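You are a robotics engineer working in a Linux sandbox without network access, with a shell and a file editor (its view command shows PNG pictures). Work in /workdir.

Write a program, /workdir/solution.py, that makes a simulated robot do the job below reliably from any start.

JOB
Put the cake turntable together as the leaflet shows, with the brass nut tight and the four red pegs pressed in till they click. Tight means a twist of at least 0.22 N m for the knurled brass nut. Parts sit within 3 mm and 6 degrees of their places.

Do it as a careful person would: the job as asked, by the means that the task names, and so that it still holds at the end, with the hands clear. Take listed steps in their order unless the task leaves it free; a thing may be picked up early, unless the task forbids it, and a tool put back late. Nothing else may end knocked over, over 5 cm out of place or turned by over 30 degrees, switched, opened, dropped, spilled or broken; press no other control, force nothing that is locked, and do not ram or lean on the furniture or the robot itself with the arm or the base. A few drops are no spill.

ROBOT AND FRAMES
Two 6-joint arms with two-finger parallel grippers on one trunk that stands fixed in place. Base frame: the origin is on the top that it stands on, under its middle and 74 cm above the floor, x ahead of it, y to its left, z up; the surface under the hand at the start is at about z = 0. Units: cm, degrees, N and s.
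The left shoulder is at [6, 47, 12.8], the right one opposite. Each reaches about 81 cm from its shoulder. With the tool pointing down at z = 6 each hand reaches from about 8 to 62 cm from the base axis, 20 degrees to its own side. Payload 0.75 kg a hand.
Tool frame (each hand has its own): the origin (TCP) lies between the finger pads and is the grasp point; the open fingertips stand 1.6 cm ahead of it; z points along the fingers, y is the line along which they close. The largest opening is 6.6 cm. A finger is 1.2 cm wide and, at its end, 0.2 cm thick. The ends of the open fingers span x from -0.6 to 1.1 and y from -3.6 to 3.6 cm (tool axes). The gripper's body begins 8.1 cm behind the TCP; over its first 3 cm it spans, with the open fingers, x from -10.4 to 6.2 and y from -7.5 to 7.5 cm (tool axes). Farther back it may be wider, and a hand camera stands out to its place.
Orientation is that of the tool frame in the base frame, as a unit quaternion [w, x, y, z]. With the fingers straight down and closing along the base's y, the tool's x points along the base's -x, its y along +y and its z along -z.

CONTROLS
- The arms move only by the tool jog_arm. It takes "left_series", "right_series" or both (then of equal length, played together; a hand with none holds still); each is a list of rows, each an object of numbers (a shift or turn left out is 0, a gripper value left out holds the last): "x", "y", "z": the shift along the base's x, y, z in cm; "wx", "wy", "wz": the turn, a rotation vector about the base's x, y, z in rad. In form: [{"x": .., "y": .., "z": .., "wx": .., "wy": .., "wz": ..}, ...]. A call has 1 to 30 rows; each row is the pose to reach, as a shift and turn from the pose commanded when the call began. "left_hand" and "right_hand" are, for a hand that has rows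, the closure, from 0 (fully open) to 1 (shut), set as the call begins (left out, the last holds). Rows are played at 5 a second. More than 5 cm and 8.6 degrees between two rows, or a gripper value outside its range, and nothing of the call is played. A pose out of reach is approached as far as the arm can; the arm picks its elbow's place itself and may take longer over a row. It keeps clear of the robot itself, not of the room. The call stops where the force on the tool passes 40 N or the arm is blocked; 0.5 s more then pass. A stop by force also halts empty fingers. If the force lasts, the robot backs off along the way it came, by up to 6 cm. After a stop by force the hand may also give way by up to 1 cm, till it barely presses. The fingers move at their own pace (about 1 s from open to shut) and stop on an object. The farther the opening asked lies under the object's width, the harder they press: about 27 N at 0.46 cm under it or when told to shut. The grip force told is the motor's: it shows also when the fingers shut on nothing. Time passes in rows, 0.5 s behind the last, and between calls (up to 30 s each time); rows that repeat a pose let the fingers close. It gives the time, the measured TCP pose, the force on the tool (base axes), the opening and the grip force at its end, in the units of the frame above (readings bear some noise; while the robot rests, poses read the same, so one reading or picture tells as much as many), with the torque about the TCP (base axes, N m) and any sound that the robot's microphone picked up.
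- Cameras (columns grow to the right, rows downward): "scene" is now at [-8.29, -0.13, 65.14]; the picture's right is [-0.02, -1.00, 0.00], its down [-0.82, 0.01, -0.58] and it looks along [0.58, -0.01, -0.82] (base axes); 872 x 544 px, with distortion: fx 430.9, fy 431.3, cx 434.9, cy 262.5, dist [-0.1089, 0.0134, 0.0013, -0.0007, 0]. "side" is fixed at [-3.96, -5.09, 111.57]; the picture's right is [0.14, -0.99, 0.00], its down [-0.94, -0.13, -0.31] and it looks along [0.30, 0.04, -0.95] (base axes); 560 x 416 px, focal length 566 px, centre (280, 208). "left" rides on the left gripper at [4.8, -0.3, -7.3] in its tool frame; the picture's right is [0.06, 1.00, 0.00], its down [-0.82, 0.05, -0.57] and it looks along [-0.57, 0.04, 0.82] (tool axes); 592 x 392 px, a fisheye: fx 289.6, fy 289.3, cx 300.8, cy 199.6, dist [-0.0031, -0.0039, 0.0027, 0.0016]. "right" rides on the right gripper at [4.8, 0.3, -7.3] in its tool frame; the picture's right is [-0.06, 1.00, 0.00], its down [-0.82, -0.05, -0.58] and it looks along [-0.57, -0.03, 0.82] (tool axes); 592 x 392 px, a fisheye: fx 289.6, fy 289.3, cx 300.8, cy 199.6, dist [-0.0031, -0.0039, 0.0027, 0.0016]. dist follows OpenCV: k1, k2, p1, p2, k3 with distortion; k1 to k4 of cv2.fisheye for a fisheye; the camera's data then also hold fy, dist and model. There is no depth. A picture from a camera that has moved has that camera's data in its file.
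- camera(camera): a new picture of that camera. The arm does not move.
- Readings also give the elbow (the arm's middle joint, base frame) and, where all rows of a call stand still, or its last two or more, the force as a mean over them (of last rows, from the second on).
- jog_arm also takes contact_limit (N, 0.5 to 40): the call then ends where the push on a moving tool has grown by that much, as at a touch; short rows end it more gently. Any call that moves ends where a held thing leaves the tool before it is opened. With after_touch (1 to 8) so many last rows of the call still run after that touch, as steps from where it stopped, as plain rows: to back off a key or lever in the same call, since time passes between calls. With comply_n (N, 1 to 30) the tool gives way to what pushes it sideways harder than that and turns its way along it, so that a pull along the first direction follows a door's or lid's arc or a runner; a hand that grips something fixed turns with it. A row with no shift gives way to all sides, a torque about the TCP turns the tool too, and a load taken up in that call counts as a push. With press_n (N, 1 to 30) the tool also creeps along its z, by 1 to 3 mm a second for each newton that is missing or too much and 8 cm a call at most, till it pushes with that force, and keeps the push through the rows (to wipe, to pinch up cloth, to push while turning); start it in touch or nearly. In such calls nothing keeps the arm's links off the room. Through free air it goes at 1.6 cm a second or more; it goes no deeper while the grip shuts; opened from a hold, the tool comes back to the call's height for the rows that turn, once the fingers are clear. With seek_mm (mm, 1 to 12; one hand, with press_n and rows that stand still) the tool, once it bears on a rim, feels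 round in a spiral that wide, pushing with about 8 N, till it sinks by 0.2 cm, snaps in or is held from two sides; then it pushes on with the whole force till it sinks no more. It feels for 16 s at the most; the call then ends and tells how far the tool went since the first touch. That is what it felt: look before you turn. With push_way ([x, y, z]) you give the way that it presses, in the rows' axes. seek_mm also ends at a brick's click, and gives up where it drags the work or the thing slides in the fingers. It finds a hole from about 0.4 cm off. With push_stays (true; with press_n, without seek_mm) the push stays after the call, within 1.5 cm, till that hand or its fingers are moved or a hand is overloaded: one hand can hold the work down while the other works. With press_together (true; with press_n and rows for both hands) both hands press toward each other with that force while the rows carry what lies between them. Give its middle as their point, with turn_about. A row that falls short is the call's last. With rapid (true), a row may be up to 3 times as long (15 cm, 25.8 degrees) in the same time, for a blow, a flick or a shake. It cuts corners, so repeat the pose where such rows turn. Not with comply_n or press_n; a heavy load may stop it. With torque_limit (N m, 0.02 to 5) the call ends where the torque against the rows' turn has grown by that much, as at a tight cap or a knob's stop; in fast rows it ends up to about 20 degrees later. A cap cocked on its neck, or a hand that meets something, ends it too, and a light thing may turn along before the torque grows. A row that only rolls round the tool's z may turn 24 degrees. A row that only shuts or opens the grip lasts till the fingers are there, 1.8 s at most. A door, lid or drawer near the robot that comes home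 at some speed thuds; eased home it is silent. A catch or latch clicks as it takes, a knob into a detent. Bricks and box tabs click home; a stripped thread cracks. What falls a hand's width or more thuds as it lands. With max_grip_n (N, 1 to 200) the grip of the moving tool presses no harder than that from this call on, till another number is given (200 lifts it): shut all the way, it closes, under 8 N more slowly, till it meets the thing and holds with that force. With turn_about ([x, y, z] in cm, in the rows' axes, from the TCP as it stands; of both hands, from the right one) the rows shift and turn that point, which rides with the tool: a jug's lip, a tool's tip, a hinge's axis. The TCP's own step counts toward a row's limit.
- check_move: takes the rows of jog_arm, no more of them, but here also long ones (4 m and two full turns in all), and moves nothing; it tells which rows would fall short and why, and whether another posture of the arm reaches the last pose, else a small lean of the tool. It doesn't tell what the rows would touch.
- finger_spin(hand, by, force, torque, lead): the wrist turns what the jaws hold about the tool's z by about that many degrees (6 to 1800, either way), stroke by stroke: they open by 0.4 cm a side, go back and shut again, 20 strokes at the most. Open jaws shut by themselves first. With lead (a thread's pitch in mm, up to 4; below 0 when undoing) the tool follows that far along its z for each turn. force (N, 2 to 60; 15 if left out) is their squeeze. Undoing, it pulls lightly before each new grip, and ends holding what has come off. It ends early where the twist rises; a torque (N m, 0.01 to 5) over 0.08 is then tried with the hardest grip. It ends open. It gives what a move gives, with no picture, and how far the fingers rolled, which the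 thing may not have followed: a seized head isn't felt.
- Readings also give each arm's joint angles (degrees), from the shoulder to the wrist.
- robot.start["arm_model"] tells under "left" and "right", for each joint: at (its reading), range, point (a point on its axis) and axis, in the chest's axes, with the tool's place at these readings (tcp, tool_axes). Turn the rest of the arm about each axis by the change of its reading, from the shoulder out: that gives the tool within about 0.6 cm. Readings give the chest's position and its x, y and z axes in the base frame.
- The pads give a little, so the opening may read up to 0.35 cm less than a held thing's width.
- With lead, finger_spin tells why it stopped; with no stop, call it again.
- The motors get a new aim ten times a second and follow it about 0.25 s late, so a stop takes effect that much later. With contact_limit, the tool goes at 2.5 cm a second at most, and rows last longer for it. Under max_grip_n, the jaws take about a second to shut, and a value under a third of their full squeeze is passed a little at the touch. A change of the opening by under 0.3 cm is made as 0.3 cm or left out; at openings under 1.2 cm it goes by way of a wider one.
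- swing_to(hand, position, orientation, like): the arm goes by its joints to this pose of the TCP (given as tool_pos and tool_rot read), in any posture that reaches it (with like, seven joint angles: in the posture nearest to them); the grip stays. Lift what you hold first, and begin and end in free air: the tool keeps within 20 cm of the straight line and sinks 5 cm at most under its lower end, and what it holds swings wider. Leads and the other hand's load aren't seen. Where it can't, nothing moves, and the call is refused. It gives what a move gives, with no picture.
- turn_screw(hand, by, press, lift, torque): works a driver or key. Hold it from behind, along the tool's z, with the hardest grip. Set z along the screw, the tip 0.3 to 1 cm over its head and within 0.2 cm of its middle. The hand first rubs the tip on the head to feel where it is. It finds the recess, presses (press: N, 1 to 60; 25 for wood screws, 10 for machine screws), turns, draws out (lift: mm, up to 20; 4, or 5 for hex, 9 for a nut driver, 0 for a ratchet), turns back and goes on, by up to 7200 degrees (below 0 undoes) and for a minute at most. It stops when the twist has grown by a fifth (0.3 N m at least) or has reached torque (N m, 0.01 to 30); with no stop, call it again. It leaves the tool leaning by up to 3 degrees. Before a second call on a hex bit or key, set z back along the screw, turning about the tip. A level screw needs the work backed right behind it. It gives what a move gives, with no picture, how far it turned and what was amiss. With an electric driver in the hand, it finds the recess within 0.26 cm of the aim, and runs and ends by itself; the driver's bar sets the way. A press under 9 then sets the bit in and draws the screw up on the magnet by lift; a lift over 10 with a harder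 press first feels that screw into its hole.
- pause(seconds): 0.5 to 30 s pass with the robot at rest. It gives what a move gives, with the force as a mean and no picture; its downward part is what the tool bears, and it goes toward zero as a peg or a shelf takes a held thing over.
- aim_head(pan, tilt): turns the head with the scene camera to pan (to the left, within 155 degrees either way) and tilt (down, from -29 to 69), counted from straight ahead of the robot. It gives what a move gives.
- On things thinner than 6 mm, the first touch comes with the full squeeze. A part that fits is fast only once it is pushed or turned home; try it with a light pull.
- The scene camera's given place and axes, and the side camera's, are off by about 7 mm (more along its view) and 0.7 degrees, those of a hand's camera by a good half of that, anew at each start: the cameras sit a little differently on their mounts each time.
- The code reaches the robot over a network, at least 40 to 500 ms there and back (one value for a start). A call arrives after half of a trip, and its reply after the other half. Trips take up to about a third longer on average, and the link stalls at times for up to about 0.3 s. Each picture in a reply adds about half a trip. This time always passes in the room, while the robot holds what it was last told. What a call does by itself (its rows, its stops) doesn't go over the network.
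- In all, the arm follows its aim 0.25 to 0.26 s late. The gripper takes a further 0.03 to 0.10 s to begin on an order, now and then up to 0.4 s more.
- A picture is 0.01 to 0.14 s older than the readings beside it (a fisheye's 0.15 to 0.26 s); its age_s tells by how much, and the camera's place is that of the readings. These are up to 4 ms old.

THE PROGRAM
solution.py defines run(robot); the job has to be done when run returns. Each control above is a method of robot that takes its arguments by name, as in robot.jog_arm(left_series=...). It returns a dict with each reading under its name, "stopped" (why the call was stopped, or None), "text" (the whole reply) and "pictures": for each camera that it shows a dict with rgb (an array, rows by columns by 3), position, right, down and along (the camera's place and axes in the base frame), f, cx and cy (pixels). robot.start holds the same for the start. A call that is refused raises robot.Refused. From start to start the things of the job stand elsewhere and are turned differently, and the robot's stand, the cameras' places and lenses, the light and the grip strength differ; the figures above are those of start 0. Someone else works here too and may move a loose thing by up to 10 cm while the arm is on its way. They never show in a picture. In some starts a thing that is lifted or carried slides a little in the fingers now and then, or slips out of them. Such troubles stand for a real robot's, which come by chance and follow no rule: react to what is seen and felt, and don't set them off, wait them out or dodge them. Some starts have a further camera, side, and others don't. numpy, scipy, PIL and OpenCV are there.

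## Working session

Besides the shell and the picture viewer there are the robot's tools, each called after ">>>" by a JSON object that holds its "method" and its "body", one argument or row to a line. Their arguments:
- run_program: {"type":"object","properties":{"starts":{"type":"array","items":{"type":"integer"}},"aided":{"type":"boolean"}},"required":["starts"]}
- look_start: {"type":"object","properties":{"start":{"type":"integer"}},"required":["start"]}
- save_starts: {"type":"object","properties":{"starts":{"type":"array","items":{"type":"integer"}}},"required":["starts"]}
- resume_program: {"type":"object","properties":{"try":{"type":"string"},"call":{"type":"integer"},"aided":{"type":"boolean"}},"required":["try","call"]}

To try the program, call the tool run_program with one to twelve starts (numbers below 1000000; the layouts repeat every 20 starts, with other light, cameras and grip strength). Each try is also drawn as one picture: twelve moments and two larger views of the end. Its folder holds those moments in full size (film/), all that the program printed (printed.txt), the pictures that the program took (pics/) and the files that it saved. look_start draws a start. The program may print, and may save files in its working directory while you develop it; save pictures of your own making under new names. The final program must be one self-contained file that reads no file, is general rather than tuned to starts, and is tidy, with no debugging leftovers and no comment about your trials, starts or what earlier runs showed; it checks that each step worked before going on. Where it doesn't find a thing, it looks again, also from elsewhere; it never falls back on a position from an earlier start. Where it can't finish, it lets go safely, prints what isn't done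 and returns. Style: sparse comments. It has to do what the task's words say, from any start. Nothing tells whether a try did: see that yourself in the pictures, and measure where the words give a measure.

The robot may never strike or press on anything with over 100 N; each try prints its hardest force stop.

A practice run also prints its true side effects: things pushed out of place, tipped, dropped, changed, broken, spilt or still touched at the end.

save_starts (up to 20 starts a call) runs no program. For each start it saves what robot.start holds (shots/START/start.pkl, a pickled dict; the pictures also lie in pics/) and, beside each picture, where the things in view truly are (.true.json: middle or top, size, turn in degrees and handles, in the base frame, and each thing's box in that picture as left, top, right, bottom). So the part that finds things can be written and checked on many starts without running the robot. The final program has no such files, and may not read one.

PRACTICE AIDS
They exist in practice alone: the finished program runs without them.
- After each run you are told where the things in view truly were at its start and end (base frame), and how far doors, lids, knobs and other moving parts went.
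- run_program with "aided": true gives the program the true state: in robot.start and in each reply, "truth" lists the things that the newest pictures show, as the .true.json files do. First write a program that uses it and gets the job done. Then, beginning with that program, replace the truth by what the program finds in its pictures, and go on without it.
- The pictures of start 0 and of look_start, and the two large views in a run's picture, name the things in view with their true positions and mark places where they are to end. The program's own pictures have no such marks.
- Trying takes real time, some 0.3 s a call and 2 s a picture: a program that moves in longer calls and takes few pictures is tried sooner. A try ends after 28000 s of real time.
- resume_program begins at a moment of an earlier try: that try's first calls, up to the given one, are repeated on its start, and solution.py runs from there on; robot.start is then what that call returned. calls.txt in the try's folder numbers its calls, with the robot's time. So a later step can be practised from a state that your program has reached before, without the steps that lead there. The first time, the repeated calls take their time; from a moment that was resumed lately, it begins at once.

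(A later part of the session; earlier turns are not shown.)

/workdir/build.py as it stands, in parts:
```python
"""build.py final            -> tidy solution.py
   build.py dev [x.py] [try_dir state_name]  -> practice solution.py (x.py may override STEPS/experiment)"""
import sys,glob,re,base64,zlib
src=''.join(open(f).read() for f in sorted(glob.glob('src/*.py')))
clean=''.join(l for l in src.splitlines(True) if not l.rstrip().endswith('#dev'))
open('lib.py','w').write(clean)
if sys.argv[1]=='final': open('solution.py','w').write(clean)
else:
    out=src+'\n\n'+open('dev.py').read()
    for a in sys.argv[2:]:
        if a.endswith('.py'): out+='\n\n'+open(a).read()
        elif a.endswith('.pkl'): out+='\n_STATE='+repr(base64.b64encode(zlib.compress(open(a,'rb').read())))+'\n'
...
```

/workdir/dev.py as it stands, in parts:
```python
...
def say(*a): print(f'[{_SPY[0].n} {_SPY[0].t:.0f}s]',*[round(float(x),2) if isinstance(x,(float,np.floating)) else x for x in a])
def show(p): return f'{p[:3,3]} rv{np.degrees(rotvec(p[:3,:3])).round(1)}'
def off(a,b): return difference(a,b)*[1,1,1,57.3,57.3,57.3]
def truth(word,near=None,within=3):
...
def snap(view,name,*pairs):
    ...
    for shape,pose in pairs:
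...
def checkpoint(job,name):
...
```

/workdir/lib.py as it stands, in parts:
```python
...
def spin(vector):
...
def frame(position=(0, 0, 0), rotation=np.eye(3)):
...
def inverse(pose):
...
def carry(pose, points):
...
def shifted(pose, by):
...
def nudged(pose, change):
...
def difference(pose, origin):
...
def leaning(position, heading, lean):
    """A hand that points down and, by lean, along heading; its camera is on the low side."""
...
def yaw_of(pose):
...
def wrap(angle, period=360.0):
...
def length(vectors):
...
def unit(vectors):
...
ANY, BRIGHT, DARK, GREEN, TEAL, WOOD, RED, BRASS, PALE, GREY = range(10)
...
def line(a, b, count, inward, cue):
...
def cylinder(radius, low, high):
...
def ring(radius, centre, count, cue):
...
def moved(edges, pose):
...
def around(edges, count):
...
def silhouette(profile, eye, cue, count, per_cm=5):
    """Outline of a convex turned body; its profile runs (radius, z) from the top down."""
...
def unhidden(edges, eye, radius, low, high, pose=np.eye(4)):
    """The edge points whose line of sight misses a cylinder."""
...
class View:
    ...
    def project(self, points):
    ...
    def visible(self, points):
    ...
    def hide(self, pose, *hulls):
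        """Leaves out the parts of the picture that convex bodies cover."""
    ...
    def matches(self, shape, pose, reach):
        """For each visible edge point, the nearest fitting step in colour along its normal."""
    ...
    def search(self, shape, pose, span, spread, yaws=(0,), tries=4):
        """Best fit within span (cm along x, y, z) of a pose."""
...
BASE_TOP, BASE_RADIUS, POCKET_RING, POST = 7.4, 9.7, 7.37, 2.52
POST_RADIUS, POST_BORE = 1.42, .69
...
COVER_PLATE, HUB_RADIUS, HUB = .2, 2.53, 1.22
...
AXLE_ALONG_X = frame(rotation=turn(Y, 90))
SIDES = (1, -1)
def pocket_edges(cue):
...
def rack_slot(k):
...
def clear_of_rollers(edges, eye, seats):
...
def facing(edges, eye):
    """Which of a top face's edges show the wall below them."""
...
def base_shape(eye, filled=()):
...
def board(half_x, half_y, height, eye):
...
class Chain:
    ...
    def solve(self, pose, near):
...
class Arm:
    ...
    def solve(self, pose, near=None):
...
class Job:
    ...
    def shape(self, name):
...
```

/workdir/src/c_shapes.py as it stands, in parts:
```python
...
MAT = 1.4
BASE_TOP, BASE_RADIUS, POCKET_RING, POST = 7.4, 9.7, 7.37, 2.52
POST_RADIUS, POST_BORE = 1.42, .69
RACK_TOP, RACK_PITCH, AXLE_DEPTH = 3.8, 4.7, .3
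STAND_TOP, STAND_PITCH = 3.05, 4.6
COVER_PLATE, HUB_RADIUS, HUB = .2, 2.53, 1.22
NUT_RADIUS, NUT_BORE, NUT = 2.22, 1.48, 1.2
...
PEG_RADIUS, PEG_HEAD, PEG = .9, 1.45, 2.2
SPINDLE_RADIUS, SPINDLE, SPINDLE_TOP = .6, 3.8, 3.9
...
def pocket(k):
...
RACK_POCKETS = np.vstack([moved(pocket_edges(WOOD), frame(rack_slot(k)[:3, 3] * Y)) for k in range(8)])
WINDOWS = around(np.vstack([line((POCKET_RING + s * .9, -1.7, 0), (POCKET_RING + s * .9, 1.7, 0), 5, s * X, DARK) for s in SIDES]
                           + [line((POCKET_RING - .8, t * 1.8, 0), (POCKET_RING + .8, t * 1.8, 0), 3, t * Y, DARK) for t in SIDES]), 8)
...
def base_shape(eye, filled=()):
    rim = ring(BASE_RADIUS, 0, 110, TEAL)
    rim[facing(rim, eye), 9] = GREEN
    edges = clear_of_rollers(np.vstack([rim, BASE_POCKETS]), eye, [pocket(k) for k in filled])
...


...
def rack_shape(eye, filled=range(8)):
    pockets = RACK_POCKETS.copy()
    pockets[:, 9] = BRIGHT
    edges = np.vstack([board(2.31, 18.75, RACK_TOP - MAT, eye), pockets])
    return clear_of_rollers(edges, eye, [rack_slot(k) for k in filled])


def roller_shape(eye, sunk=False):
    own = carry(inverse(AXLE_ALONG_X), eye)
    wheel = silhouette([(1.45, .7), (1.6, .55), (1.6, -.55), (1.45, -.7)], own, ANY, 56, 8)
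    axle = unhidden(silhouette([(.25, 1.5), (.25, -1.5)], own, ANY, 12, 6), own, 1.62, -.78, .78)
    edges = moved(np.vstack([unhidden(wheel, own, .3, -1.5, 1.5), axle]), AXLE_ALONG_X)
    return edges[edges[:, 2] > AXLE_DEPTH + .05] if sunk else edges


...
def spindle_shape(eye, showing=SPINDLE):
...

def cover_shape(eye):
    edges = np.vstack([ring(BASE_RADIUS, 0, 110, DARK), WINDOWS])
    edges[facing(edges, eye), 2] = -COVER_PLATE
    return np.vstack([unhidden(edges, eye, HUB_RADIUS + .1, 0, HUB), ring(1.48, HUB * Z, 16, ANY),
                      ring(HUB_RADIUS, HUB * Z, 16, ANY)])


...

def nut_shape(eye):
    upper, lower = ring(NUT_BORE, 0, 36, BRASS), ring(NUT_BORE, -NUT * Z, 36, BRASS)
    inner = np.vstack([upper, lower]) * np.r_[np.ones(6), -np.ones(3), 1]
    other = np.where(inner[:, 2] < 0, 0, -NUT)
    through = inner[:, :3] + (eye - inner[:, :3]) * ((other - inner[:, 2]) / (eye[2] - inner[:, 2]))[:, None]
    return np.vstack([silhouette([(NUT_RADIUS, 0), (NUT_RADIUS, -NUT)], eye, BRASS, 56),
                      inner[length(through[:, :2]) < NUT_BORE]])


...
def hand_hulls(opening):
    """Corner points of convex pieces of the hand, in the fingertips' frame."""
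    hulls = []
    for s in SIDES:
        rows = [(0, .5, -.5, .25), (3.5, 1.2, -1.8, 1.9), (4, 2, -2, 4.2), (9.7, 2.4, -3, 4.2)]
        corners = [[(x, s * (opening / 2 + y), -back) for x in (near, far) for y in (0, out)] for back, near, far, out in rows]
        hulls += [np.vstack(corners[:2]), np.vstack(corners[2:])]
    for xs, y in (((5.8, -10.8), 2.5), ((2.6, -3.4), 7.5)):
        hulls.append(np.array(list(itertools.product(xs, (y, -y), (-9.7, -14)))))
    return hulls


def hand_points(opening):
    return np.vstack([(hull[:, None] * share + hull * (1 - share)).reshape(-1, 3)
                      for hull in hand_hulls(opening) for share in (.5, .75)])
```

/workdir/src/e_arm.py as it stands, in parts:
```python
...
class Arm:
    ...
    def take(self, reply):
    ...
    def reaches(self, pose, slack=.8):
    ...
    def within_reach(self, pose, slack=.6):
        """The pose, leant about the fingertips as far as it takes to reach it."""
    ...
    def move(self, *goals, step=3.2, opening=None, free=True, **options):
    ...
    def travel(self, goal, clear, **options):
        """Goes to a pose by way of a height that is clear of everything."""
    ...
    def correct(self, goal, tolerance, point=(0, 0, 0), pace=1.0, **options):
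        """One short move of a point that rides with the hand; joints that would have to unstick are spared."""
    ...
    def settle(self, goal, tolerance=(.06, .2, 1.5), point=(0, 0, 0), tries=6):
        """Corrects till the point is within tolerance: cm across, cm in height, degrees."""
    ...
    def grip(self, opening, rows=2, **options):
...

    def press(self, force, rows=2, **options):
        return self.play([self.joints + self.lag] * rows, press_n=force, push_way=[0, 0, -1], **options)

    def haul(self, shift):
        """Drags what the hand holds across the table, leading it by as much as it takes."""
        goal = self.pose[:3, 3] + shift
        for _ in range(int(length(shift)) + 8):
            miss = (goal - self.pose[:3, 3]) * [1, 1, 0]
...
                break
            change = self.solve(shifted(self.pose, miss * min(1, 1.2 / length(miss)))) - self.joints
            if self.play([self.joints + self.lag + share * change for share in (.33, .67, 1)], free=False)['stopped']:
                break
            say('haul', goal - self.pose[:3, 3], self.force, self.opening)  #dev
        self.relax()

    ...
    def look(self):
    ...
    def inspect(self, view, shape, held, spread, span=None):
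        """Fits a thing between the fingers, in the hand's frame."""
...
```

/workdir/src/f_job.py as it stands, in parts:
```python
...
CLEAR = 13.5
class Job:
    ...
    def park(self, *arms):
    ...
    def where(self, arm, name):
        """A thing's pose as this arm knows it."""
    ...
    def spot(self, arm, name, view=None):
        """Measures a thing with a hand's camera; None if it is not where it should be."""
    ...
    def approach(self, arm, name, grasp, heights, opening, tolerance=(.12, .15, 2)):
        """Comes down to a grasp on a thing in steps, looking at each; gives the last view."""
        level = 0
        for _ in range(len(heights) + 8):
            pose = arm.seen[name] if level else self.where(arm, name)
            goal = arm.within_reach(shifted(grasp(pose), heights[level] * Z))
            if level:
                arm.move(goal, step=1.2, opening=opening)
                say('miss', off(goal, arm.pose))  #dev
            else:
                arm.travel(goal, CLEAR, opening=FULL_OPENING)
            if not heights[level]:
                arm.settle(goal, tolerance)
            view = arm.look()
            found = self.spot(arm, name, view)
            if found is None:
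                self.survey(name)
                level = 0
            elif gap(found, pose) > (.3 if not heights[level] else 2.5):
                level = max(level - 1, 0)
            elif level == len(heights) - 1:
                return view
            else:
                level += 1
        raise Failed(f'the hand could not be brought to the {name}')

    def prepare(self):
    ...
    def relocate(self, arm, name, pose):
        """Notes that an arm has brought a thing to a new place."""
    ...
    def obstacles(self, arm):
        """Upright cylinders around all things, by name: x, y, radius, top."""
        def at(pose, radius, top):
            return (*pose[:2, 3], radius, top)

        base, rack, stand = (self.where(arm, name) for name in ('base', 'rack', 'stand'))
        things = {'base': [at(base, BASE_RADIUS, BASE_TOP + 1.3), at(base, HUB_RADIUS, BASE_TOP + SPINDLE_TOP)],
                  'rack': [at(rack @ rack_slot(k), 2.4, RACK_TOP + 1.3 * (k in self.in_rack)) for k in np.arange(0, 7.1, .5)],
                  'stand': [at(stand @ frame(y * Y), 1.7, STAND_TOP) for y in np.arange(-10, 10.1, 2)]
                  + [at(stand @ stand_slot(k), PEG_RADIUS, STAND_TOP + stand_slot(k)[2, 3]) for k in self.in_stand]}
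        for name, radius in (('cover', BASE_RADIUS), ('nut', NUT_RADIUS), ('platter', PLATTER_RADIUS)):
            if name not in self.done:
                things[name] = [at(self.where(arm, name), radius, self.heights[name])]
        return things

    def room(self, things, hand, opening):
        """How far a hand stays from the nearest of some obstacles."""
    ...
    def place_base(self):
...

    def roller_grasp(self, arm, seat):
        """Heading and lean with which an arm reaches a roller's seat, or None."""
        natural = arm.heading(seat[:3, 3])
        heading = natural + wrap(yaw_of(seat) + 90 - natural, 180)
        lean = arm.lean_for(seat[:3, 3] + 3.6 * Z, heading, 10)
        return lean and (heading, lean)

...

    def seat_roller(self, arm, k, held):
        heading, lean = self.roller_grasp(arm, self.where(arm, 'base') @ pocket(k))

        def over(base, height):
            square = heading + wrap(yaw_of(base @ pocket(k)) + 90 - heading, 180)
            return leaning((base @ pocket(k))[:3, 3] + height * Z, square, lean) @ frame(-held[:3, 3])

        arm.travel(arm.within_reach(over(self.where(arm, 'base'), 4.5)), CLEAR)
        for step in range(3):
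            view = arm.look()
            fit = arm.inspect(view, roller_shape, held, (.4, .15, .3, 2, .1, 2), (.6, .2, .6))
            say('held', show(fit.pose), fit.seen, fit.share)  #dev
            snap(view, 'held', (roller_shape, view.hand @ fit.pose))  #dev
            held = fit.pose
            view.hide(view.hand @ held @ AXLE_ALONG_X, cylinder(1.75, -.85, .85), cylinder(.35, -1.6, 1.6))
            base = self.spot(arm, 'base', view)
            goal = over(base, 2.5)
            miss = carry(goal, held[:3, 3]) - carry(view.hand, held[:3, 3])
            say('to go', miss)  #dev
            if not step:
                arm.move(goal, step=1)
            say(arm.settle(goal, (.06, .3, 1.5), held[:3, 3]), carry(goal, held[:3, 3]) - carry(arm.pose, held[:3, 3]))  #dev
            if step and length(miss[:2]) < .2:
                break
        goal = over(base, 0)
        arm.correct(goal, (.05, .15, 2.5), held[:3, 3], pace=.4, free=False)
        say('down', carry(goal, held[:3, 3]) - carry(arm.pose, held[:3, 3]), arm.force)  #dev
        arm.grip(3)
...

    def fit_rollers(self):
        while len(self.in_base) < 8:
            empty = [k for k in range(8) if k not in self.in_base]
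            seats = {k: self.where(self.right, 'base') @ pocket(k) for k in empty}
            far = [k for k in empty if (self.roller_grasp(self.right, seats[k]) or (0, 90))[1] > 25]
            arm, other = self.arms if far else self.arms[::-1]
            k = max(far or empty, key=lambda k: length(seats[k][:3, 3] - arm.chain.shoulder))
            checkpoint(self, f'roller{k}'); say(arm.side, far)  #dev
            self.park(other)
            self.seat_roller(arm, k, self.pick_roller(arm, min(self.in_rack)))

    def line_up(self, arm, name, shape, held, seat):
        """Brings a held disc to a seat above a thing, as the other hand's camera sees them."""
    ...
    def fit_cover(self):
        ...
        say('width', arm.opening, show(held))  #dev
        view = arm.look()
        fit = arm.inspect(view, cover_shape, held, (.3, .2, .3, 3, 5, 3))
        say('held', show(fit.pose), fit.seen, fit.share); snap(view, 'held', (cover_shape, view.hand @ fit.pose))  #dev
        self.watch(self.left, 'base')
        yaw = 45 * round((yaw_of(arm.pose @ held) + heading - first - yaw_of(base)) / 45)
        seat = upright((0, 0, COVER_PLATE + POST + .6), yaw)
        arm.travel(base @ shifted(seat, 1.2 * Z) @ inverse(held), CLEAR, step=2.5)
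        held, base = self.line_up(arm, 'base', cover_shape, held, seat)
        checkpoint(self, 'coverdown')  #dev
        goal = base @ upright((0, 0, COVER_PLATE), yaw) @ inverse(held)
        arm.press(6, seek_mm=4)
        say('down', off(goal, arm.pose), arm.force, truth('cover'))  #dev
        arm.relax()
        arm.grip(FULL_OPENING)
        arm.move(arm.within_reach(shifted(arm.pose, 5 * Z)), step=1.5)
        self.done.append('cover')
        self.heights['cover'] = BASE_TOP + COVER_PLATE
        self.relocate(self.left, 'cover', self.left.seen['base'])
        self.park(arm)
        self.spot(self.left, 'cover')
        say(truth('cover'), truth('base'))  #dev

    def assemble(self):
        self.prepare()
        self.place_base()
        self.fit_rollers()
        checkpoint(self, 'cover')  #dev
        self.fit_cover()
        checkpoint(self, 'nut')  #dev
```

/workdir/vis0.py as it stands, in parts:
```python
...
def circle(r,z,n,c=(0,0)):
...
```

```bash
cd /workdir && d=$(ls -d runs/*/ | tail -1) && grep -E "drag|haul|seated|down|#" $d/printed.txt | cut -c1-170|head -50; sed -n '/===== cover$/,$p' $d/printed.txt | cut -c1-400
```

```text
[15 26s] drag left [-2.5   2.45 -0.  ] -105.41 30 2.68
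[16 27s] haul [-2.47  2.28  0.02] [ 26.9 -25.4   0.6] 2.71
[17 29s] haul [-1.86  1.17  0.03] [ 27.2 -23.5   0.8] 2.66
[18 30s] haul [-1.12  0.12  0.03] [ 24.8 -20.9   0.7] 2.62
[19 32s] haul [-0.78 -0.47  0.04] [ 28.1 -21.2   0. ] 2.6
[20 33s] haul [-0.72 -0.59  0.04] [ 30.2 -19.7   1.3] 2.6
[21 35s] haul [-0.72 -0.6   0.05] [ 30.8 -17.1   0.6] 2.62
[22 36s] haul [-0.64 -0.69  0.05] [ 30.1 -14.5   1.2] 2.62
[23 38s] haul [-0.62 -0.7   0.05] [27.8 -6.7  1.8] 2.62
[24 39s] haul [-0.61 -0.69  0.05] [26.7 -4.   3.6] 2.64
   # 25 jog_arm stopped in row 3 (left hand): the arm was blocked; the commanded pose is now the measured one ['stopped in row 3 (left hand): the arm was blocked; the com
[44 70s] down [-0.02 -0.08 -0.07] [ 8.2 -5.   9.1]
[47 74s] seated [-0.1   0.09  0.16  0.06 -0.32  0.79] 50 0.98 [([47.3, 7.2, 7.1], 12.0, 8)]
[68 107s] down [ 0.06 -0.03 -0.25] [ 2.7 -2.   4.3]
[71 111s] seated [-0.11  0.    0.11 -0.18  0.12  0.46] 52 0.96 [([44.3, 11.9, 7.1], 56.0, 0)]
[86 138s] down [ 0.08 -0.   -0.16] [ 1.5 -2.6  4.2]
[89 142s] seated [-0.12  0.01  0.2  -0.74 -0.15  0.47] 52 1.0 [([38.9, 13.2, 7.1], 102.0, 22)]
[112 182s] down [ 0.06  0.11 -0.09] [ 6.5 15.   4.3]
[115 186s] seated [-0.02 -0.18  0.11 -0.03 -0.05 -0.27] 48 1.0 [([34.3, 9.9, 7.1], -34.0, 30)]
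[137 221s] down [ 0.08  0.04 -0.33] [14.2 16.6  1.3]
[140 225s] seated [-0.08 -0.1   0.13 -0.25 -0.36 -0.27] 48 0.98 [([46.2, 1.7, 7.1], -34.0, 17)]
[163 261s] down [-0.02  0.07 -0.55] [-3.9 -8.5  2. ]
[166 265s] seated [ 0.05 -0.05  0.09 -0.08  0.39  0.59] 50 0.96 [([33.1, 4.6, 7.1], 11.0, 0)]
[180 290s] down [ 0.07 -0.01 -0.44] [ 9.5 14.1  1.1]
[183 293s] seated [-0.01  0.07  0.04 -0.17 -0.03 -0.14] 50 1.0 [([41.6, -1.2, 7.1], -79.0, 0)]
[204 327s] down [-0.08 -0.02 -0.58] [6.2 7.5 0.1]
[207 331s] seated [ 0.19 -0.05  0.22  0.28 -0.19 -0.3 ] 48 1.0 [([36.1, 0.0, 7.1], 56.0, 0)]
[225 362s] ===== coverdown
   # 226 jog_arm None ['the right tool went since the first touch: [0.0, -0.06, -0.02]']
[226 383s] down [-0.02 -0.12 -0.11 -2.62  1.87 -1.01] [ 6.9 12.9 11.6] [([40.3, 5.9, 8.1], -35.0, 0)]
[207 331s] ===== cover
[210 339s] right cover [ 42.26 -26.25   1.6 ] rv[ 0.  0. 10.] 182 0.91 [-0.  -0.  -0.2  2.6 -0.4 -0.9]
[211 341s] miss [-0.04 -0.1   0.22  0.03 -0.13 -0.42]
[212 341s] right cover [ 42.24 -26.27   1.59] rv[ 0.  -0.  10.1] 168 0.83 [-0.  -0.1 -0.1  2.6 -0.3 -1. ]
[213 343s] miss [ 0.1   0.03 -0.05 -0.   -0.01 -0.1 ]
[214 343s] right cover [ 42.22 -26.29   1.59] rv[ 0.1 -0.1 10. ] 159 0.82 [-0.  -0.1 -0.1  2.6 -0.3 -1. ]
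[216 347s] width 5.15 [0.2  0.   0.37] rv[   2.3 -155.    -0.5]
[217 347s] held [ 0.25 -0.01  0.34] rv[   1.8 -154.7   -0.5] 146 0.77
[219 351s] left base [40.8   6.02  7.42] rv[ 0.2  0.  11.1] 283 0.88 [-0.   0.2 -0.4  1.2 -0.3 -0.6]
[221 357s] line up [ 0.02 -0.28 -1.12  0.52 -0.23 -0.52] 184 0.61 held [-0.15  0.11  0.38] rv[   1.4 -154.9   -0.6]
[225 362s] line up [ 0.07  0.02  0.25  0.52  0.57 -0.6 ] 189 0.61 held [-0.13  0.11  0.4 ] rv[   1.  -155.1   -0.7]
[225 362s] ===== coverdown
   # 226 jog_arm None ['the right tool went since the first touch: [0.0, -0.06, -0.02]']
[226 383s] down [-0.02 -0.12 -0.11 -2.62  1.87 -1.01] [ 6.9 12.9 11.6] [([40.3, 5.9, 8.1], -35.0, 0)]
[231 392s] left cover [40.83  6.05  7.62] rv[-0.2  0.1 10.6] 379 0.63 [ 0.   0.3 -0.4  1.3 -0.2 -0.4]
[231 392s] [([40.2, 5.8, 8.1], -34.0, 0)] [([40.2, 5.9, 5.7], -79.0, 0)]
[231 392s] ===== nut
```

```bash
cd /workdir/runs/009_start5 && python3 ../../mont.py ../../m1.png 2 0.8 v0214_cover.jpg v0219_base.jpg v0225_lineup.jpg v0231_cover.jpg; ls pics | tail -4; du -sh .; df -h /workdir | tail -1
```

```text
263_left.json
263_left.png
270_left.json
270_left.png
40M	.
/dev/vda        252G  1.7G   80G   3% /
```

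View /workdir/m1.png

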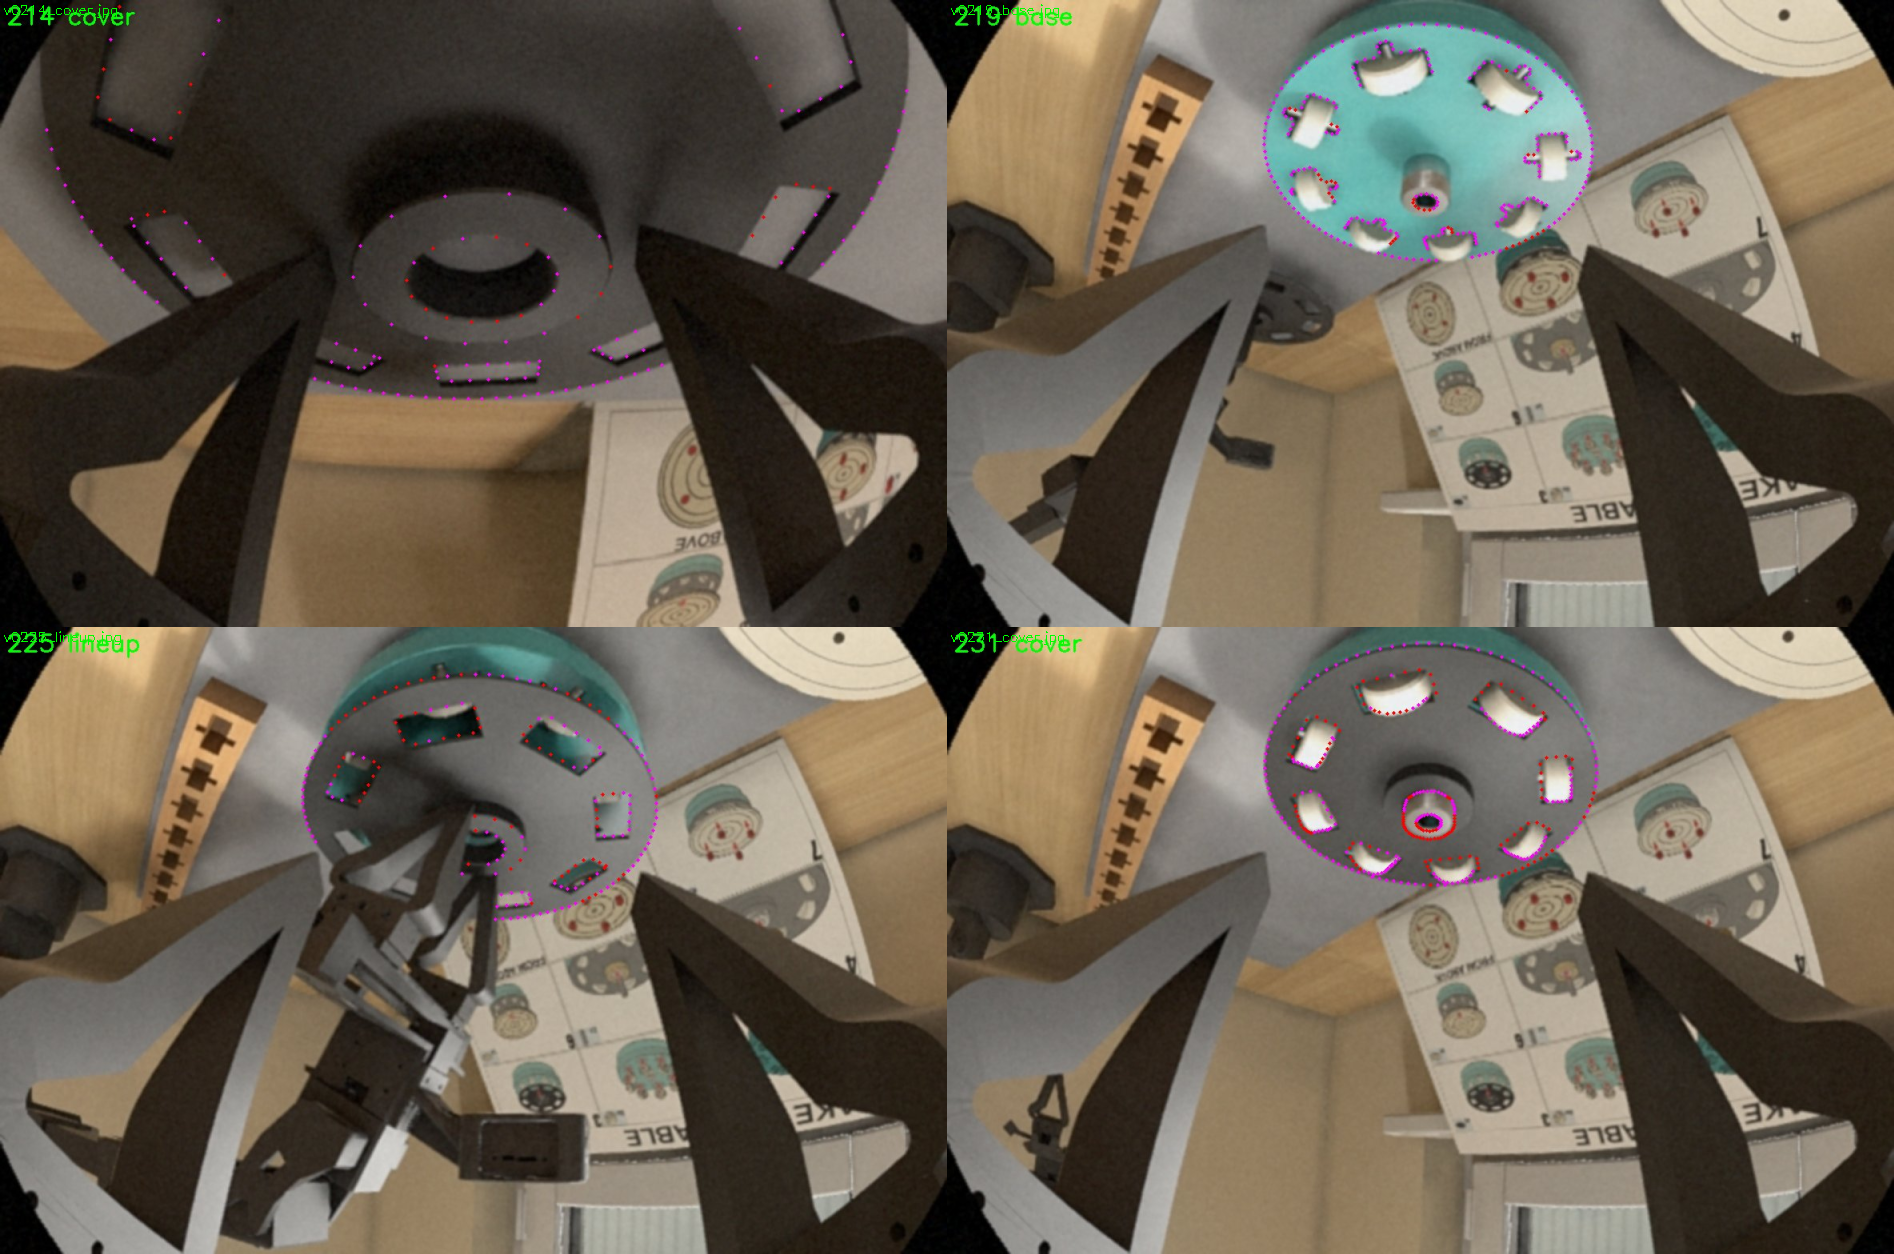

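```bash
cd /workdir && cat > bundle.py <<'E'
import pickle,glob,json,sys,re
import lib
from lib import *
np.set_printoptions(precision=3,suppress=True,linewidth=200)
def load(run,names,pick=lambda f:True):
    pics=[p for p in sorted(glob.glob(run+'/pics/*.png'),key=lambda p:int(re.search(r'/(\d+)_[a-z]+\.png',p)[1])) if '/000_' not in p]
    out=[]
    for f in pickle.load(open(run+'/fits.pkl','rb')):
        if f['name'] in names and f['number'] and pick(f):
            p=pics[f['number']-1];d=json.load(open(p[:-3]+'json'));d['rgb']=cv2.imread(p)[:,:,::-1]
            v=View(d);v.pose=f['camera'];v.hand=f['hand'];v.blind=cv2.imdecode(f['blind'],0).astype(np.float32);v.file=p
            out.append((v,f['poses'][0] if f['poses'] else None,f))
    return out
def bundle(items,make,p0,spread=(1,1,1,2,2,2),reaches=(4,3,2.5,2,2),prior=.3):
    """make(params,f)->shape"""
    names=list(p0);p=np.array([p0[k] for k in names],float);poses=[it[1] for it in items];start=p.copy()
    stiff=np.diag(1/(np.array(spread)*np.r_[1,1,1,np.radians([1,1,1])])**2)
    for reach in reaches:
        A=np.eye(len(p))/prior**2;b=A@(p-start);back=[];ok=[]
        for i,(v,pose0,f) in enumerate(items):
            pose=poses[i];sh=make(dict(zip(names,p)),f);eye=carry(inverse(pose),v.pose[:3,3]);E=sh(eye)
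            keep=v.visible(carry(pose,E[:,:3]))
            if keep.sum()<8: continue
            D=[make(dict(zip(names,p+1e-5*e)),f)(eye) for e in np.eye(len(p))]
            if any(len(d)!=len(E) for d in D): continue
            pts,tg,n,found=v.matches(sh,pose,reach);m=((v.project(pts)-tg)*n).sum(1)
            pull=np.stack([((v.project(pts+1e-3*a)-tg)*n).sum(1)-m for a in np.eye(3)],1)/1e-3
            Jx=np.hstack([pull,np.cross(pts-pose[:3,3],pull)])
            Jp=np.stack([(((d[:,:3]-E[:,:3])[keep]@pose[:3,:3].T)*pull).sum(1)/1e-5 for d in D],1)
            w=found/(1+(m/(.4*reach))**2)**2;H=np.linalg.inv((Jx.T*w)@Jx+stiff);gx=(Jx.T*w)@m+stiff@difference(pose,pose0);C=(Jx.T*w)@Jp
            A+=(Jp.T*w)@Jp-C.T@H@C;b+=(Jp.T*w)@m-C.T@H@gx;back.append((i,H,gx,C));ok.append(np.mean(found&(abs(m)<1)))
        d=-np.linalg.solve(A,b);p+=d
        for i,H,gx,C in back: poses[i]=nudged(poses[i],-H@(gx+C@d))
    print(len(back),'views share',np.mean(ok).round(2),{k:f'{x:.3f}±{s:.3f}' for k,x,s in zip(names,p,np.sqrt(np.diag(np.linalg.inv(A))))})
    return poses
def consts(shape):
    def make(p,f):
        def sh(eye):
            old={k:getattr(lib,k) for k in p if hasattr(lib,k)}
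            for k in old: setattr(lib,k,p[k])
            try: return shape(eye,p,f)
            finally:
                for k in old: setattr(lib,k,old[k])
        return sh
    return make
def draw(v,shape,pose,crop=None,z=3):
    im=cv2.resize(np.clip(255*(v.rgb/255)**.8,0,255).astype(np.uint8)[:,:,::-1],None,fx=z,fy=z,interpolation=cv2.INTER_CUBIC)
    if shape is not None:
        pts,tg,n,found=v.matches(shape,pose,2.5);px=v.project(pts)
        for p,t,f in zip(px,tg,found): cv2.circle(im,tuple(((p+.5)*z).astype(int)),1+z//4,(255,0,255) if f and length(p-t)<1 else (0,0,255),-1)
    if crop:
        c=((v.project(pose[:3,3])+.5)*z).astype(int)+crop*z;im=cv2.copyMakeBorder(im,*[crop*z]*4,0);im=im[c[1]-crop*z:c[1]+crop*z,c[0]-crop*z:c[0]+crop*z]
    return im
E
cat > b1.py <<'E'
from bundle import *
R='runs/009_start5'
B=load(R,['base'],lambda f:f['n']<220)
def base(eye,p,f):
    e=base_shape(eye,f['state']['in_base']);return np.vstack([e,silhouette([(p['pr'],lib.POST),(p['pr'],1.5)],eye,ANY,44)[:]])
bundle(B,consts(base),dict(POST=2.52,POST_BORE=.66,pr=1.35,BASE_RADIUS=9.7))
def wheel(p,sunk):
    def sh(eye):
        own=carry(inverse(AXLE_ALONG_X),eye);r,w,c=p['r'],p['w'],p['c']
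        wh=silhouette([(r-c,w),(r,w-c),(r,c-w),(r-c,-w)],own,ANY,56,8)
        ax=unhidden(silhouette([(p['a'],p['l']),(p['a'],-p['l'])],own,ANY,12,6),own,1.62,-.78,.78)
        e=moved(np.vstack([unhidden(wh,own,.3,-1.5,1.5),ax]),AXLE_ALONG_X)
        return e[e[:,2]>.35] if sunk else e
    return sh
H=load(R,['held'],lambda f:f['n']<210)
bundle(H,lambda p,f:wheel(dict(p,r=1.6,l=1.5),False),dict(w=.7,c=.15,a=.25))
K=load(R,['rack'])
def rack(eye,p,f):
    pk=np.vstack([moved(pocket_edges(BRIGHT),frame((0,(3.5-k)*p['pitch'],0))) for k in range(8)])
    return clear_of_rollers(np.vstack([board(p['hx'],p['hy'],p['h'],eye),pk]),eye,[rack_slot(k) for k in f['state']['in_rack']])
bundle(K,lambda p,f:(lambda eye:rack(eye,dict(p,pitch=4.7),f)),dict(hx=2.31,hy=18.8,h=2.4),reaches=(6,4,3,2.5,2))
C=load(R,['cover','lineup'],lambda f:f['n']<226)
def cover(eye,p,f):
    W=around(np.vstack([line((POCKET_RING+s*p['wx'],-1.7,0),(POCKET_RING+s*p['wx'],1.7,0),5,s*X,ANY) for s in SIDES]+[line((POCKET_RING-.8,t*p['wy'],0),(POCKET_RING+.8,t*p['wy'],0),3,t*Y,ANY) for t in SIDES]),8)
    e=np.vstack([ring(p['R'],0,110,ANY),W]);e[facing(e,eye),2]=-p['t']
    return np.vstack([unhidden(e,eye,2.7,0,HUB),ring(p['bore'],p['hub']*Z,24,ANY),ring(p['hr'],p['hub']*Z,24,ANY)])
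bundle(C,lambda p,f:(lambda eye:cover(eye,dict(p,R=9.7),f)),dict(wx=.9,wy=1.8,t=.2,bore=1.48,hub=1.2,hr=2.55))
E
python3 b1.py
```

```text
31 views share 0.88 {'POST': '2.423±0.004', 'POST_BORE': '0.613±0.003', 'pr': '1.403±0.002', 'BASE_RADIUS': '9.725±0.004'}
16 views share 0.89 {'w': '0.704±0.003', 'c': '0.152±0.008', 'a': '0.281±0.005'}
24 views share 0.9 {'hx': '2.314±0.002', 'hy': '19.074±0.029', 'h': '2.090±0.116'}
5 views share 0.86 {'wx': '0.958±0.009', 'wy': '1.805±0.009', 't': '0.274±0.014', 'bore': '1.493±0.008', 'hub': '1.093±0.013', 'hr': '2.580±0.009'}
```

```bash
cd /workdir && python3 - <<'E'
p='src/c_shapes.py';s=open(p).read()
s=s.replace("7.4, 9.7, 7.37, 2.52","7.4, 9.7, 7.37, 2.43").replace("1.42, .69","1.4, .615").replace("= .2, 2.53, 1.22","= .28, 2.58, 1.1")
s=s.replace("board(2.31, 18.75,","board(2.31, 19.05,").replace("silhouette([(.25, 1.5), (.25, -1.5)]","silhouette([(.28, 1.5), (.28, -1.5)]")
s=s.replace("(POCKET_RING + s * .9, -1.7, 0), (POCKET_RING + s * .9, 1.7, 0)","(POCKET_RING + s * .96, -1.7, 0), (POCKET_RING + s * .96, 1.7, 0)")
s=s.replace('''    return np.vstack([unhidden(edges, eye, 1.55, 0, POST), ring(POST_BORE, POST * Z, 14, DARK)])''',
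'''    return np.vstack([unhidden(edges, eye, 1.55, 0, POST), ring(POST_BORE, POST * Z, 14, DARK)])''')
a=s.index('def cover_shape');b=s.index('def nut_shape')
s=s[:a]+'''def cover_shape(eye, cue=DARK):
    edges = np.vstack([ring(BASE_RADIUS, 0, 110, DARK), WINDOWS])
    edges[facing(edges, eye), 2] = -COVER_PLATE
    edges[:, 9] = cue
    return np.vstack([unhidden(edges, eye, HUB_RADIUS + .1, 0, HUB), ring(1.49, HUB * Z, 16, ANY),
                      ring(HUB_RADIUS, HUB * Z, 16, ANY)])


def post_shape(eye, nut=False, spindle=False):
    """What stands out of the cover's middle, in the cover's frame."""
    top = POST - COVER_PLATE
    if nut:
        edges = silhouette([(NUT_RADIUS, HUB + NUT), (NUT_RADIUS, HUB)], eye, BRASS, 64)
    else:
        edges = np.vstack([silhouette([(POST_RADIUS, top), (POST_RADIUS, HUB)], eye, ANY, 44),
                           unhidden(silhouette([(HUB_RADIUS, HUB), (HUB_RADIUS, 0)], eye, ANY, 40, 3), eye, 1.5, HUB, top)])
    if not spindle:
        return np.vstack([edges, ring(POST_BORE, top * Z, 28, DARK)])
    seat = frame((SPINDLE_TOP - COVER_PLATE) * Z)
    return np.vstack([unhidden(edges, eye, SPINDLE_RADIUS + .1, -SPINDLE, 0, seat),
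                      moved(spindle_shape(carry(inverse(seat), eye), SPINDLE_TOP - POST - .2), seat)])


def covered_shape(eye, nut=False, spindle=False):
    """The cover as it lies on the base, with the rollers in its windows."""
    seats = [frame(-COVER_PLATE * Z) @ pocket(k) for k in range(8)]
    rim = ring(BASE_RADIUS, 0, 150, ANY)
    rim[facing(rim, eye), 2] = -COVER_PLATE
    wheels = np.vstack([moved(roller_shape(carry(inverse(seat), eye), True), seat) for seat in seats])
    wheels[:, 9] = BRIGHT
    edges = np.vstack([clear_of_rollers(rim, eye, seats), wheels[wheels[:, 2] > .15][::3]])
    return np.vstack([unhidden(edges, eye, HUB_RADIUS + .1, 0, HUB + NUT + spindle), post_shape(eye, nut, spindle)])


'''+s[b:]
s=s.replace('''    for xs, y in (((5.8''','''    for xs, y in (((5.8''')
s+='''

class Part:
    """A small part: its outline, convex pieces that cover it, its width in a grip, how it can shift there."""

    def __init__(self, name, shape, hulls, width, shift=(.4, .15, .3, 1.5, 4, 1.5)):
        self.name, self.shape, self.hulls, self.width, self.shift = name, shape, hulls, width, shift


ROLLER_PART = Part('roller', roller_shape, [carry(AXLE_ALONG_X, cylinder(*size)) for size in ((1.75, -.85, .85), (.38, -1.6, 1.6))],
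                   1.4, (.4, .15, .3, 2, .1, 2))
NUT_PART = Part('nut', nut_shape, [cylinder(NUT_RADIUS + .15, -NUT - .1, .1)], 2 * NUT_RADIUS)
SPINDLE_PART = Part('spindle', spindle_shape, [cylinder(SPINDLE_RADIUS + .1, -SPINDLE - .1, .1)], 2 * SPINDLE_RADIUS)
PEG_PART = Part('peg', peg_shape, [cylinder(PEG_RADIUS + .1, -PEG_HEAD - .1, .1), cylinder(.45, -PEG - .1, 0)], 2 * PEG_RADIUS)
'''
open(p,'w').write(s)

p='src/e_arm.py';s=open(p).read()
s=s.replace("            if length(miss) < .4 or self.opening < .5:","            if miss @ unit(shift) < .3 or self.opening < .5:")
s=s.replace('''    def press(self''','''    def sink(self, goal, point, pace=.4):
        """Goes down to a goal without leaning on what is in the way; tells how far above it the hand stays."""
        self.correct(goal, (.05, .15, 2.5), point, pace, free=False)
        return float((carry(self.pose, point) - carry(goal, point))[2])

    def press(self''')
open(p,'w').write(s)

p='src/f_job.py';s=open(p).read()
a=s.index('    def seat_roller(');b=s.index('    def fit_rollers(')
s=s[:a]+'''    def seat_roller(self, arm, k, held):
        heading, lean = self.roller_grasp(arm, self.where(arm, 'base') @ pocket(k))

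        def home(base, held):
            square = heading + wrap(yaw_of(base @ pocket(k)) + 90 - heading, 180)
            return leaning((base @ pocket(k))[:3, 3], square, lean) @ frame(-held[:3, 3])

        goal, held = self.aim(arm, ROLLER_PART, held, 'base', home, 2.5)
        above = arm.sink(goal, held[:3, 3])
        say('down', above, carry(goal, held[:3, 3]) - carry(arm.pose, held[:3, 3]), arm.force)  #dev
        arm.grip(3)
        arm.move(arm.within_reach(shifted(arm.pose, 3.5 * Z)), step=1.5)
        self.in_base.add(k)
        view = arm.look()
        seat = self.spot(arm, 'base', view) @ pocket(k)
        fit = view.search(lambda eye: roller_shape(eye, True), seat, (.3, .3, .6), (.2, .2, .5, 3, 3, 4))
        say('seated', off(fit.pose, seat), fit.seen, fit.share, truth('roller', seat[:3, 3]))  #dev
        snap(view, 'seated', (lambda eye: roller_shape(eye, True), fit.pose))  #dev

'''+s[b:]
s=s.replace('''    def roller_grasp(''','''    def aim(self, arm, part, held, name, home, hover, tolerance=.06):
        """Carries a part over its place on a thing and lines it up; gives the hand's final pose and the part's hold."""
        arm.travel(arm.within_reach(shifted(home(self.where(arm, name), held), (hover + 2) * Z)), CLEAR + 1)
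        for step in range(4):
            view = arm.look()
            fit = arm.inspect(view, part.shape, held, part.shift, (.6, .2, .6))
            say('held', show(fit.pose), fit.seen, fit.share)  #dev
            snap(view, 'held', (part.shape, view.hand @ fit.pose))  #dev
            held = fit.pose
            view.hide(view.hand @ held, *part.hulls)
            goal = home(self.spot(arm, name, view), held)
            miss = carry(goal, held[:3, 3]) - carry(view.hand, held[:3, 3])
            say('to go', miss)  #dev
            if not step:
                arm.move(shifted(goal, hover * Z), step=1)
            arm.settle(shifted(goal, hover * Z), (tolerance, .3, 1.5), held[:3, 3], 4)
            say('settled', carry(goal, held[:3, 3]) - carry(arm.pose, held[:3, 3]))  #dev
            if step and length(miss[:2]) < .25:
                break
        return goal, held

    def insert(self, arm, goal, point, depth, force=5):
        """Lowers a part that meets its hole's rim depth above its place, feeling for the hole if it has to."""
        first = max(depth - 1.0, 0)
        above = arm.sink(shifted(goal, first * Z), point, .25) + first
        say('insert', depth, above, carry(goal, point) - carry(arm.pose, point), arm.force)  #dev
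        if above > depth - .3:
            arm.press(force, seek_mm=4)
        elif first:
            arm.sink(shifted(goal, -.2 * Z), point)
        say('inserted', carry(goal, point) - carry(arm.pose, point), arm.force)  #dev
        return float((carry(arm.pose, point) - carry(goal, point))[2])

    def roller_grasp(''')
s=s.replace('''        arm.press(6, seek_mm=4)
        say('down', off(goal, arm.pose), arm.force, truth('cover'))  #dev
''','''        self.insert(arm, goal, held[:3, 3], POST)
''')
s=s.replace("self.line_up(arm, 'base', cover_shape, held, seat)","self.line_up(arm, 'base', lambda eye: cover_shape(eye, ANY), held, seat)")
s=s.replace('''        view = arm.look()
        fit = arm.inspect(view, cover_shape, held, (.3, .2, .3, 3, 5, 3))
        say('held', show(fit.pose), fit.seen, fit.share); snap(view, 'held', (cover_shape, view.hand @ fit.pose))  #dev
''','')
s=s.replace('''        self.relocate(self.left, 'cover', self.left.seen['base'])
''','''        self.relocate(self.left, 'cover', self.left.seen['base'])
''')
a=s.index('    def assemble(self')
s=s[:a]+'''    def free_heading(self, arm, name, grasp, opening):
        """The heading nearest to the arm's own at which the hand has room around a thing."""
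        pose = self.where(arm, name)
        things = {other: circles for other, circles in self.obstacles(arm).items() if other != name}
        natural = arm.heading(pose[:3, 3])
        return natural + max(range(-105, 106, 15), key=lambda skew: min(self.room(things, grasp(pose, natural + skew), opening), 1.5)
                             - abs(skew) / 200 - 9 * (not arm.reaches(shifted(grasp(pose, natural + skew), 3 * Z))))

    def standing(self, place, heading, lean, held):
        """The hand's pose in which a held part stands upright at a place."""
        rotation = leaning(place, heading, lean)[:3, :3]
        return frame(place, spin(np.cross(rotation @ held[:3, 2], Z)) @ rotation) @ frame(-held[:3, 3])

    def fit_nut(self):
        arm = self.left
        self.park(self.right)

        def grasp(nut, heading):
            return leaning(carry(nut, (.2 - NUT) * Z), heading, 0) @ frame(.25 * X)

        first = self.free_heading(arm, 'nut', grasp, 5.8)
        view = self.approach(arm, 'nut', lambda nut: grasp(nut, first), (9, 3, 0), 5.8, (.1, .15, 1))
        held = inverse(view.hand) @ arm.seen['nut']
        held[1, 3] = 0
        arm.grip(0)
        arm.move(shifted(arm.pose, 2 * Z), step=1)
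        say('width', arm.opening, show(held), first)  #dev
        heading = arm.heading(self.where(arm, 'cover')[:3, 3])
        depth = POST - COVER_PLATE - HUB
        goal, held = self.aim(arm, NUT_PART, held, 'cover',
                              lambda cover, held: self.standing(carry(cover, (HUB + NUT) * Z), heading, 0, held), depth + .6)
        self.kept = goal, held  #dev
        checkpoint(self, 'nutdown')  #dev
        self.insert(arm, goal, held[:3, 3], depth)
        arm.look()  #dev
        say(truth('nut'), truth('base'))  #dev

    def assemble(self):
        self.prepare()
        self.place_base()
        self.fit_rollers()
        checkpoint(self, 'cover')  #dev
        self.fit_cover()
        checkpoint(self, 'nut')  #dev
        self.fit_nut()
'''
s=s.replace("base, rack, stand = (self.where(arm, name) for name in ('base', 'rack', 'stand'))","base, rack, stand = (self.where(arm, name) for name in ('cover' if 'cover' in self.done else 'base', 'rack', 'stand'))")
open(p,'w').write(s)
p='src/c_shapes.py';s=open(p).read()
s=s.replace('''    return np.vstack([(hull[:, None] * share + hull * (1 - share)).reshape(-1, 3)
                      for hull in hand_hulls(opening) for share in (.5, .75)])''','''    """Points all over the hand, and along its camera's view of the fingertips."""
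    return np.vstack([(hull[:, None] * share + hull * (1 - share)).reshape(-1, 3)
                      for hull in hand_hulls(opening) for share in (.5, .75)] + [np.linspace((4.4, 0, -8.9), (2.3, 0, -1), 8)])''')
open(p,'w').write(s)
E
cat > x2.py <<'E'
def experiment(job):
    job.heights['cover']=BASE_TOP+COVER_PLATE
    job.fit_nut()
    arm=job.left
    checkpoint(job,'spin')
    for k in range(3):
        z=arm.pose[2,3]
        arm.take(job.robot.finger_spin(hand='left',by=360,force=15,torque=.3,lead=2))
        arm.look();say('spun',arm.pose[:3,3],arm.pose[2,3]-z,np.degrees(arm.joints),arm.opening,truth('nut'))
E
python3 build.py dev x2.py runs/009_start5/s0231_nut.pkl && python3 -c "import lib"
```

```text
(no output)
```

>>> {"method": "resume_program", "body": {
  "try": "009_start5",
  "call": 231,
  "aided": true
}}

```text
start 5: the program ran to its end; ended at 559 s after 22 calls; force stops 0; side effects: none; picture: runs/010_start5/film.png
truly, at the start (base frame, cm): turntable base middle [42.2, 3.0, 5.7], turned -90.0 degrees; roller middle [25.0, -4.0, 3.5], turned 0.0 degrees; roller middle [25.0, -8.7, 3.5], turned 0.0 degrees; roller middle [25.0, -13.4, 3.5], turned 0.0 degrees; roller middle [25.0, -18.1, 3.5], turned 0.0 degrees; roller middle [25.0, -22.8, 3.5], turned 0.0 degrees; roller middle [25.0, -27.5, 3.5], turned 0.0 degrees; roller middle [25.0, -32.2, 3.5], turned 0.0 degrees; roller middle [25.0, -36.9, 3.5], turned 0.0 degrees; roller cover middle [42.4, -27.0, 2.1], turned -80.0 degrees; steel spindle middle [24.2, 17.8, 3.7], turned -90.0 degrees; turntable platter middle [41.4, 33.0, 2.7], turned -90.0 degrees; knurled brass nut middle [25.4, 8.5, 2.0], turned -90.0 degrees; stop peg middle [24.2, 36.2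, 3.4], turned -90.0 degrees; stop peg middle [24.2, 31.6, 3.4], turned -90.0 degrees; stop peg middle [24.2, 27.0, 3.4], turned -90.0 degrees
truly, at the end (base frame, cm): turntable base middle [40.3, 5.9, 5.7], turned -79.0 degrees; roller middle [47.4, 7.2, 7.1], turned 11.0 degrees; roller middle [44.3, 11.9, 7.1], turned 56.0 degrees; roller middle [38.9, 13.1, 7.1], turned 101.0 degrees; roller middle [34.3, 9.9, 7.1], turned -34.0 degrees; roller middle [46.3, 1.7, 7.1], turned -34.0 degrees; roller middle [33.1, 4.6, 7.1], turned 11.0 degrees; roller middle [41.6, -1.2, 7.1], turned -79.0 degrees; roller middle [36.2, -0.1, 7.1], turned 56.0 degrees; roller cover middle [40.3, 5.9, 8.1], turned -33.0 degrees; steel spindle middle [24.2, 17.8, 3.7], turned -90.0 degrees; turntable platter middle [41.4, 33.0, 2.7], turned -90.0 degrees; knurled brass nut middle [40.3, 5.9, 9.8], turned -93.0 degrees; stop peg middle [24.2, 36.2, 3.4], turned -90.0 degrees; stop peg middle [24.2, 31.6, 3.4], turned -90.0 degrees; stop peg middle [24.2, 27.0, 3.4], turned -90.0 degrees
[233 396s] left nut [25.77  8.44  2.63] rv[ 0.1  0.  -0. ] 101 0.85 [ 0.   0.5 -0.5  1.3 -0.3 -0.4]
[234 399s] miss [ 0.1  -0.19  0.12  0.02  0.1   0.27]
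[235 399s] left nut [25.78  8.37  2.65] rv[0.1 0.1 0. ] 100 0.71 [-0.   0.6 -0.6  1.3 -0.5 -0.4]
[236 401s] miss [ 0.05 -0.07  0.   -0.33  0.   -0.49]
[237 401s] left nut [25.83  8.33  2.59] rv[0.1 0.1 0. ] 99 0.81 [-0.   0.6 -0.6  1.4 -0.6 -0.5]
[239 405s] width 4.53 [-0.36  0.   -0.92] rv[ -51.2 -172.5   -0.2] -33.48
[241 409s] held [-0.48  0.03 -1.05] rv[ -50.9 -171.7    1. ] 80 0.8
[241 409s] left cover [40.66  5.95  7.65] rv[-0.  -0.2 10.5] 132 0.84 [ 0.   0.3 -0.5  1.1 -0.3 -0.4]
[241 409s] to go [ 0.04 -0.06 -3.72]
[243 413s] settled [-0.   -0.04 -1.43]
[244 413s] held [-0.47  0.03 -1.05] rv[ -51.  -172.     1.1] 80 0.78
[244 413s] left cover [40.58  6.    7.66] rv[-0.1 -0.1 11. ] 131 0.89 [ 0.   0.3 -0.4  1.  -0.2 -0.4]
[244 413s] to go [ 0.06 -0.01 -1.45]
[244 413s] settled [-0.01 -0.01 -1.42]
[244 413s] ===== nutdown
[245 416s] insert 1.05 0.8 [-0.06 -0.06 -0.8 ] [ 10.3 -12.1   5.4]
   # 246 jog_arm None ['the left tool went since the first touch: [0.03, 0.01, -0.11]']
[246 434s] inserted [-0.08  0.   -0.7 ] [-16.4  18.    7.9]
[247 434s] [([40.3, 5.9, 10.0], -121.0, 0)] [([40.3, 5.9, 5.7], -79.0, 0)]
[247 434s] ===== spin
   # 248 finger_spin None ['fingers rolled: 331.0', 'strokes: 5']
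[249 498s] spun [40.89  5.3   8.63] -0.95 [-50.19  47.93  48.08  -0.83  80.85 175.36] 6.6 [([40.3, 5.9, 9.8], -90.0, 0)]
   # 250 finger_spin the force on the tool changed by as much as was asked; the commanded pose is now the measured one ['stopped: the force on the tool changed by as much as was asked; the commanded pose is now the measured one', 'fingers rolled: 4.0', 'strokes: 2']
[251 553s] spun [41.18  6.2  12.9 ] 4.28 [-49.79  48.04  39.63  -0.71  89.9   92.74] 6.6 [([40.3, 5.9, 9.8], -93.0, 0)]
   # 252 finger_spin the jaws are shut, and hold nothing ['fingers rolled: 0.0', 'strokes: 0', 'stopped: the jaws are shut, and hold nothing']
[253 558s] spun [41.25  6.12 13.07] 0.16 [-49.79  47.96  39.47  -0.73  89.77  92.75] 0.0 [([40.3, 5.9, 9.8], -93.0, 0)]
```

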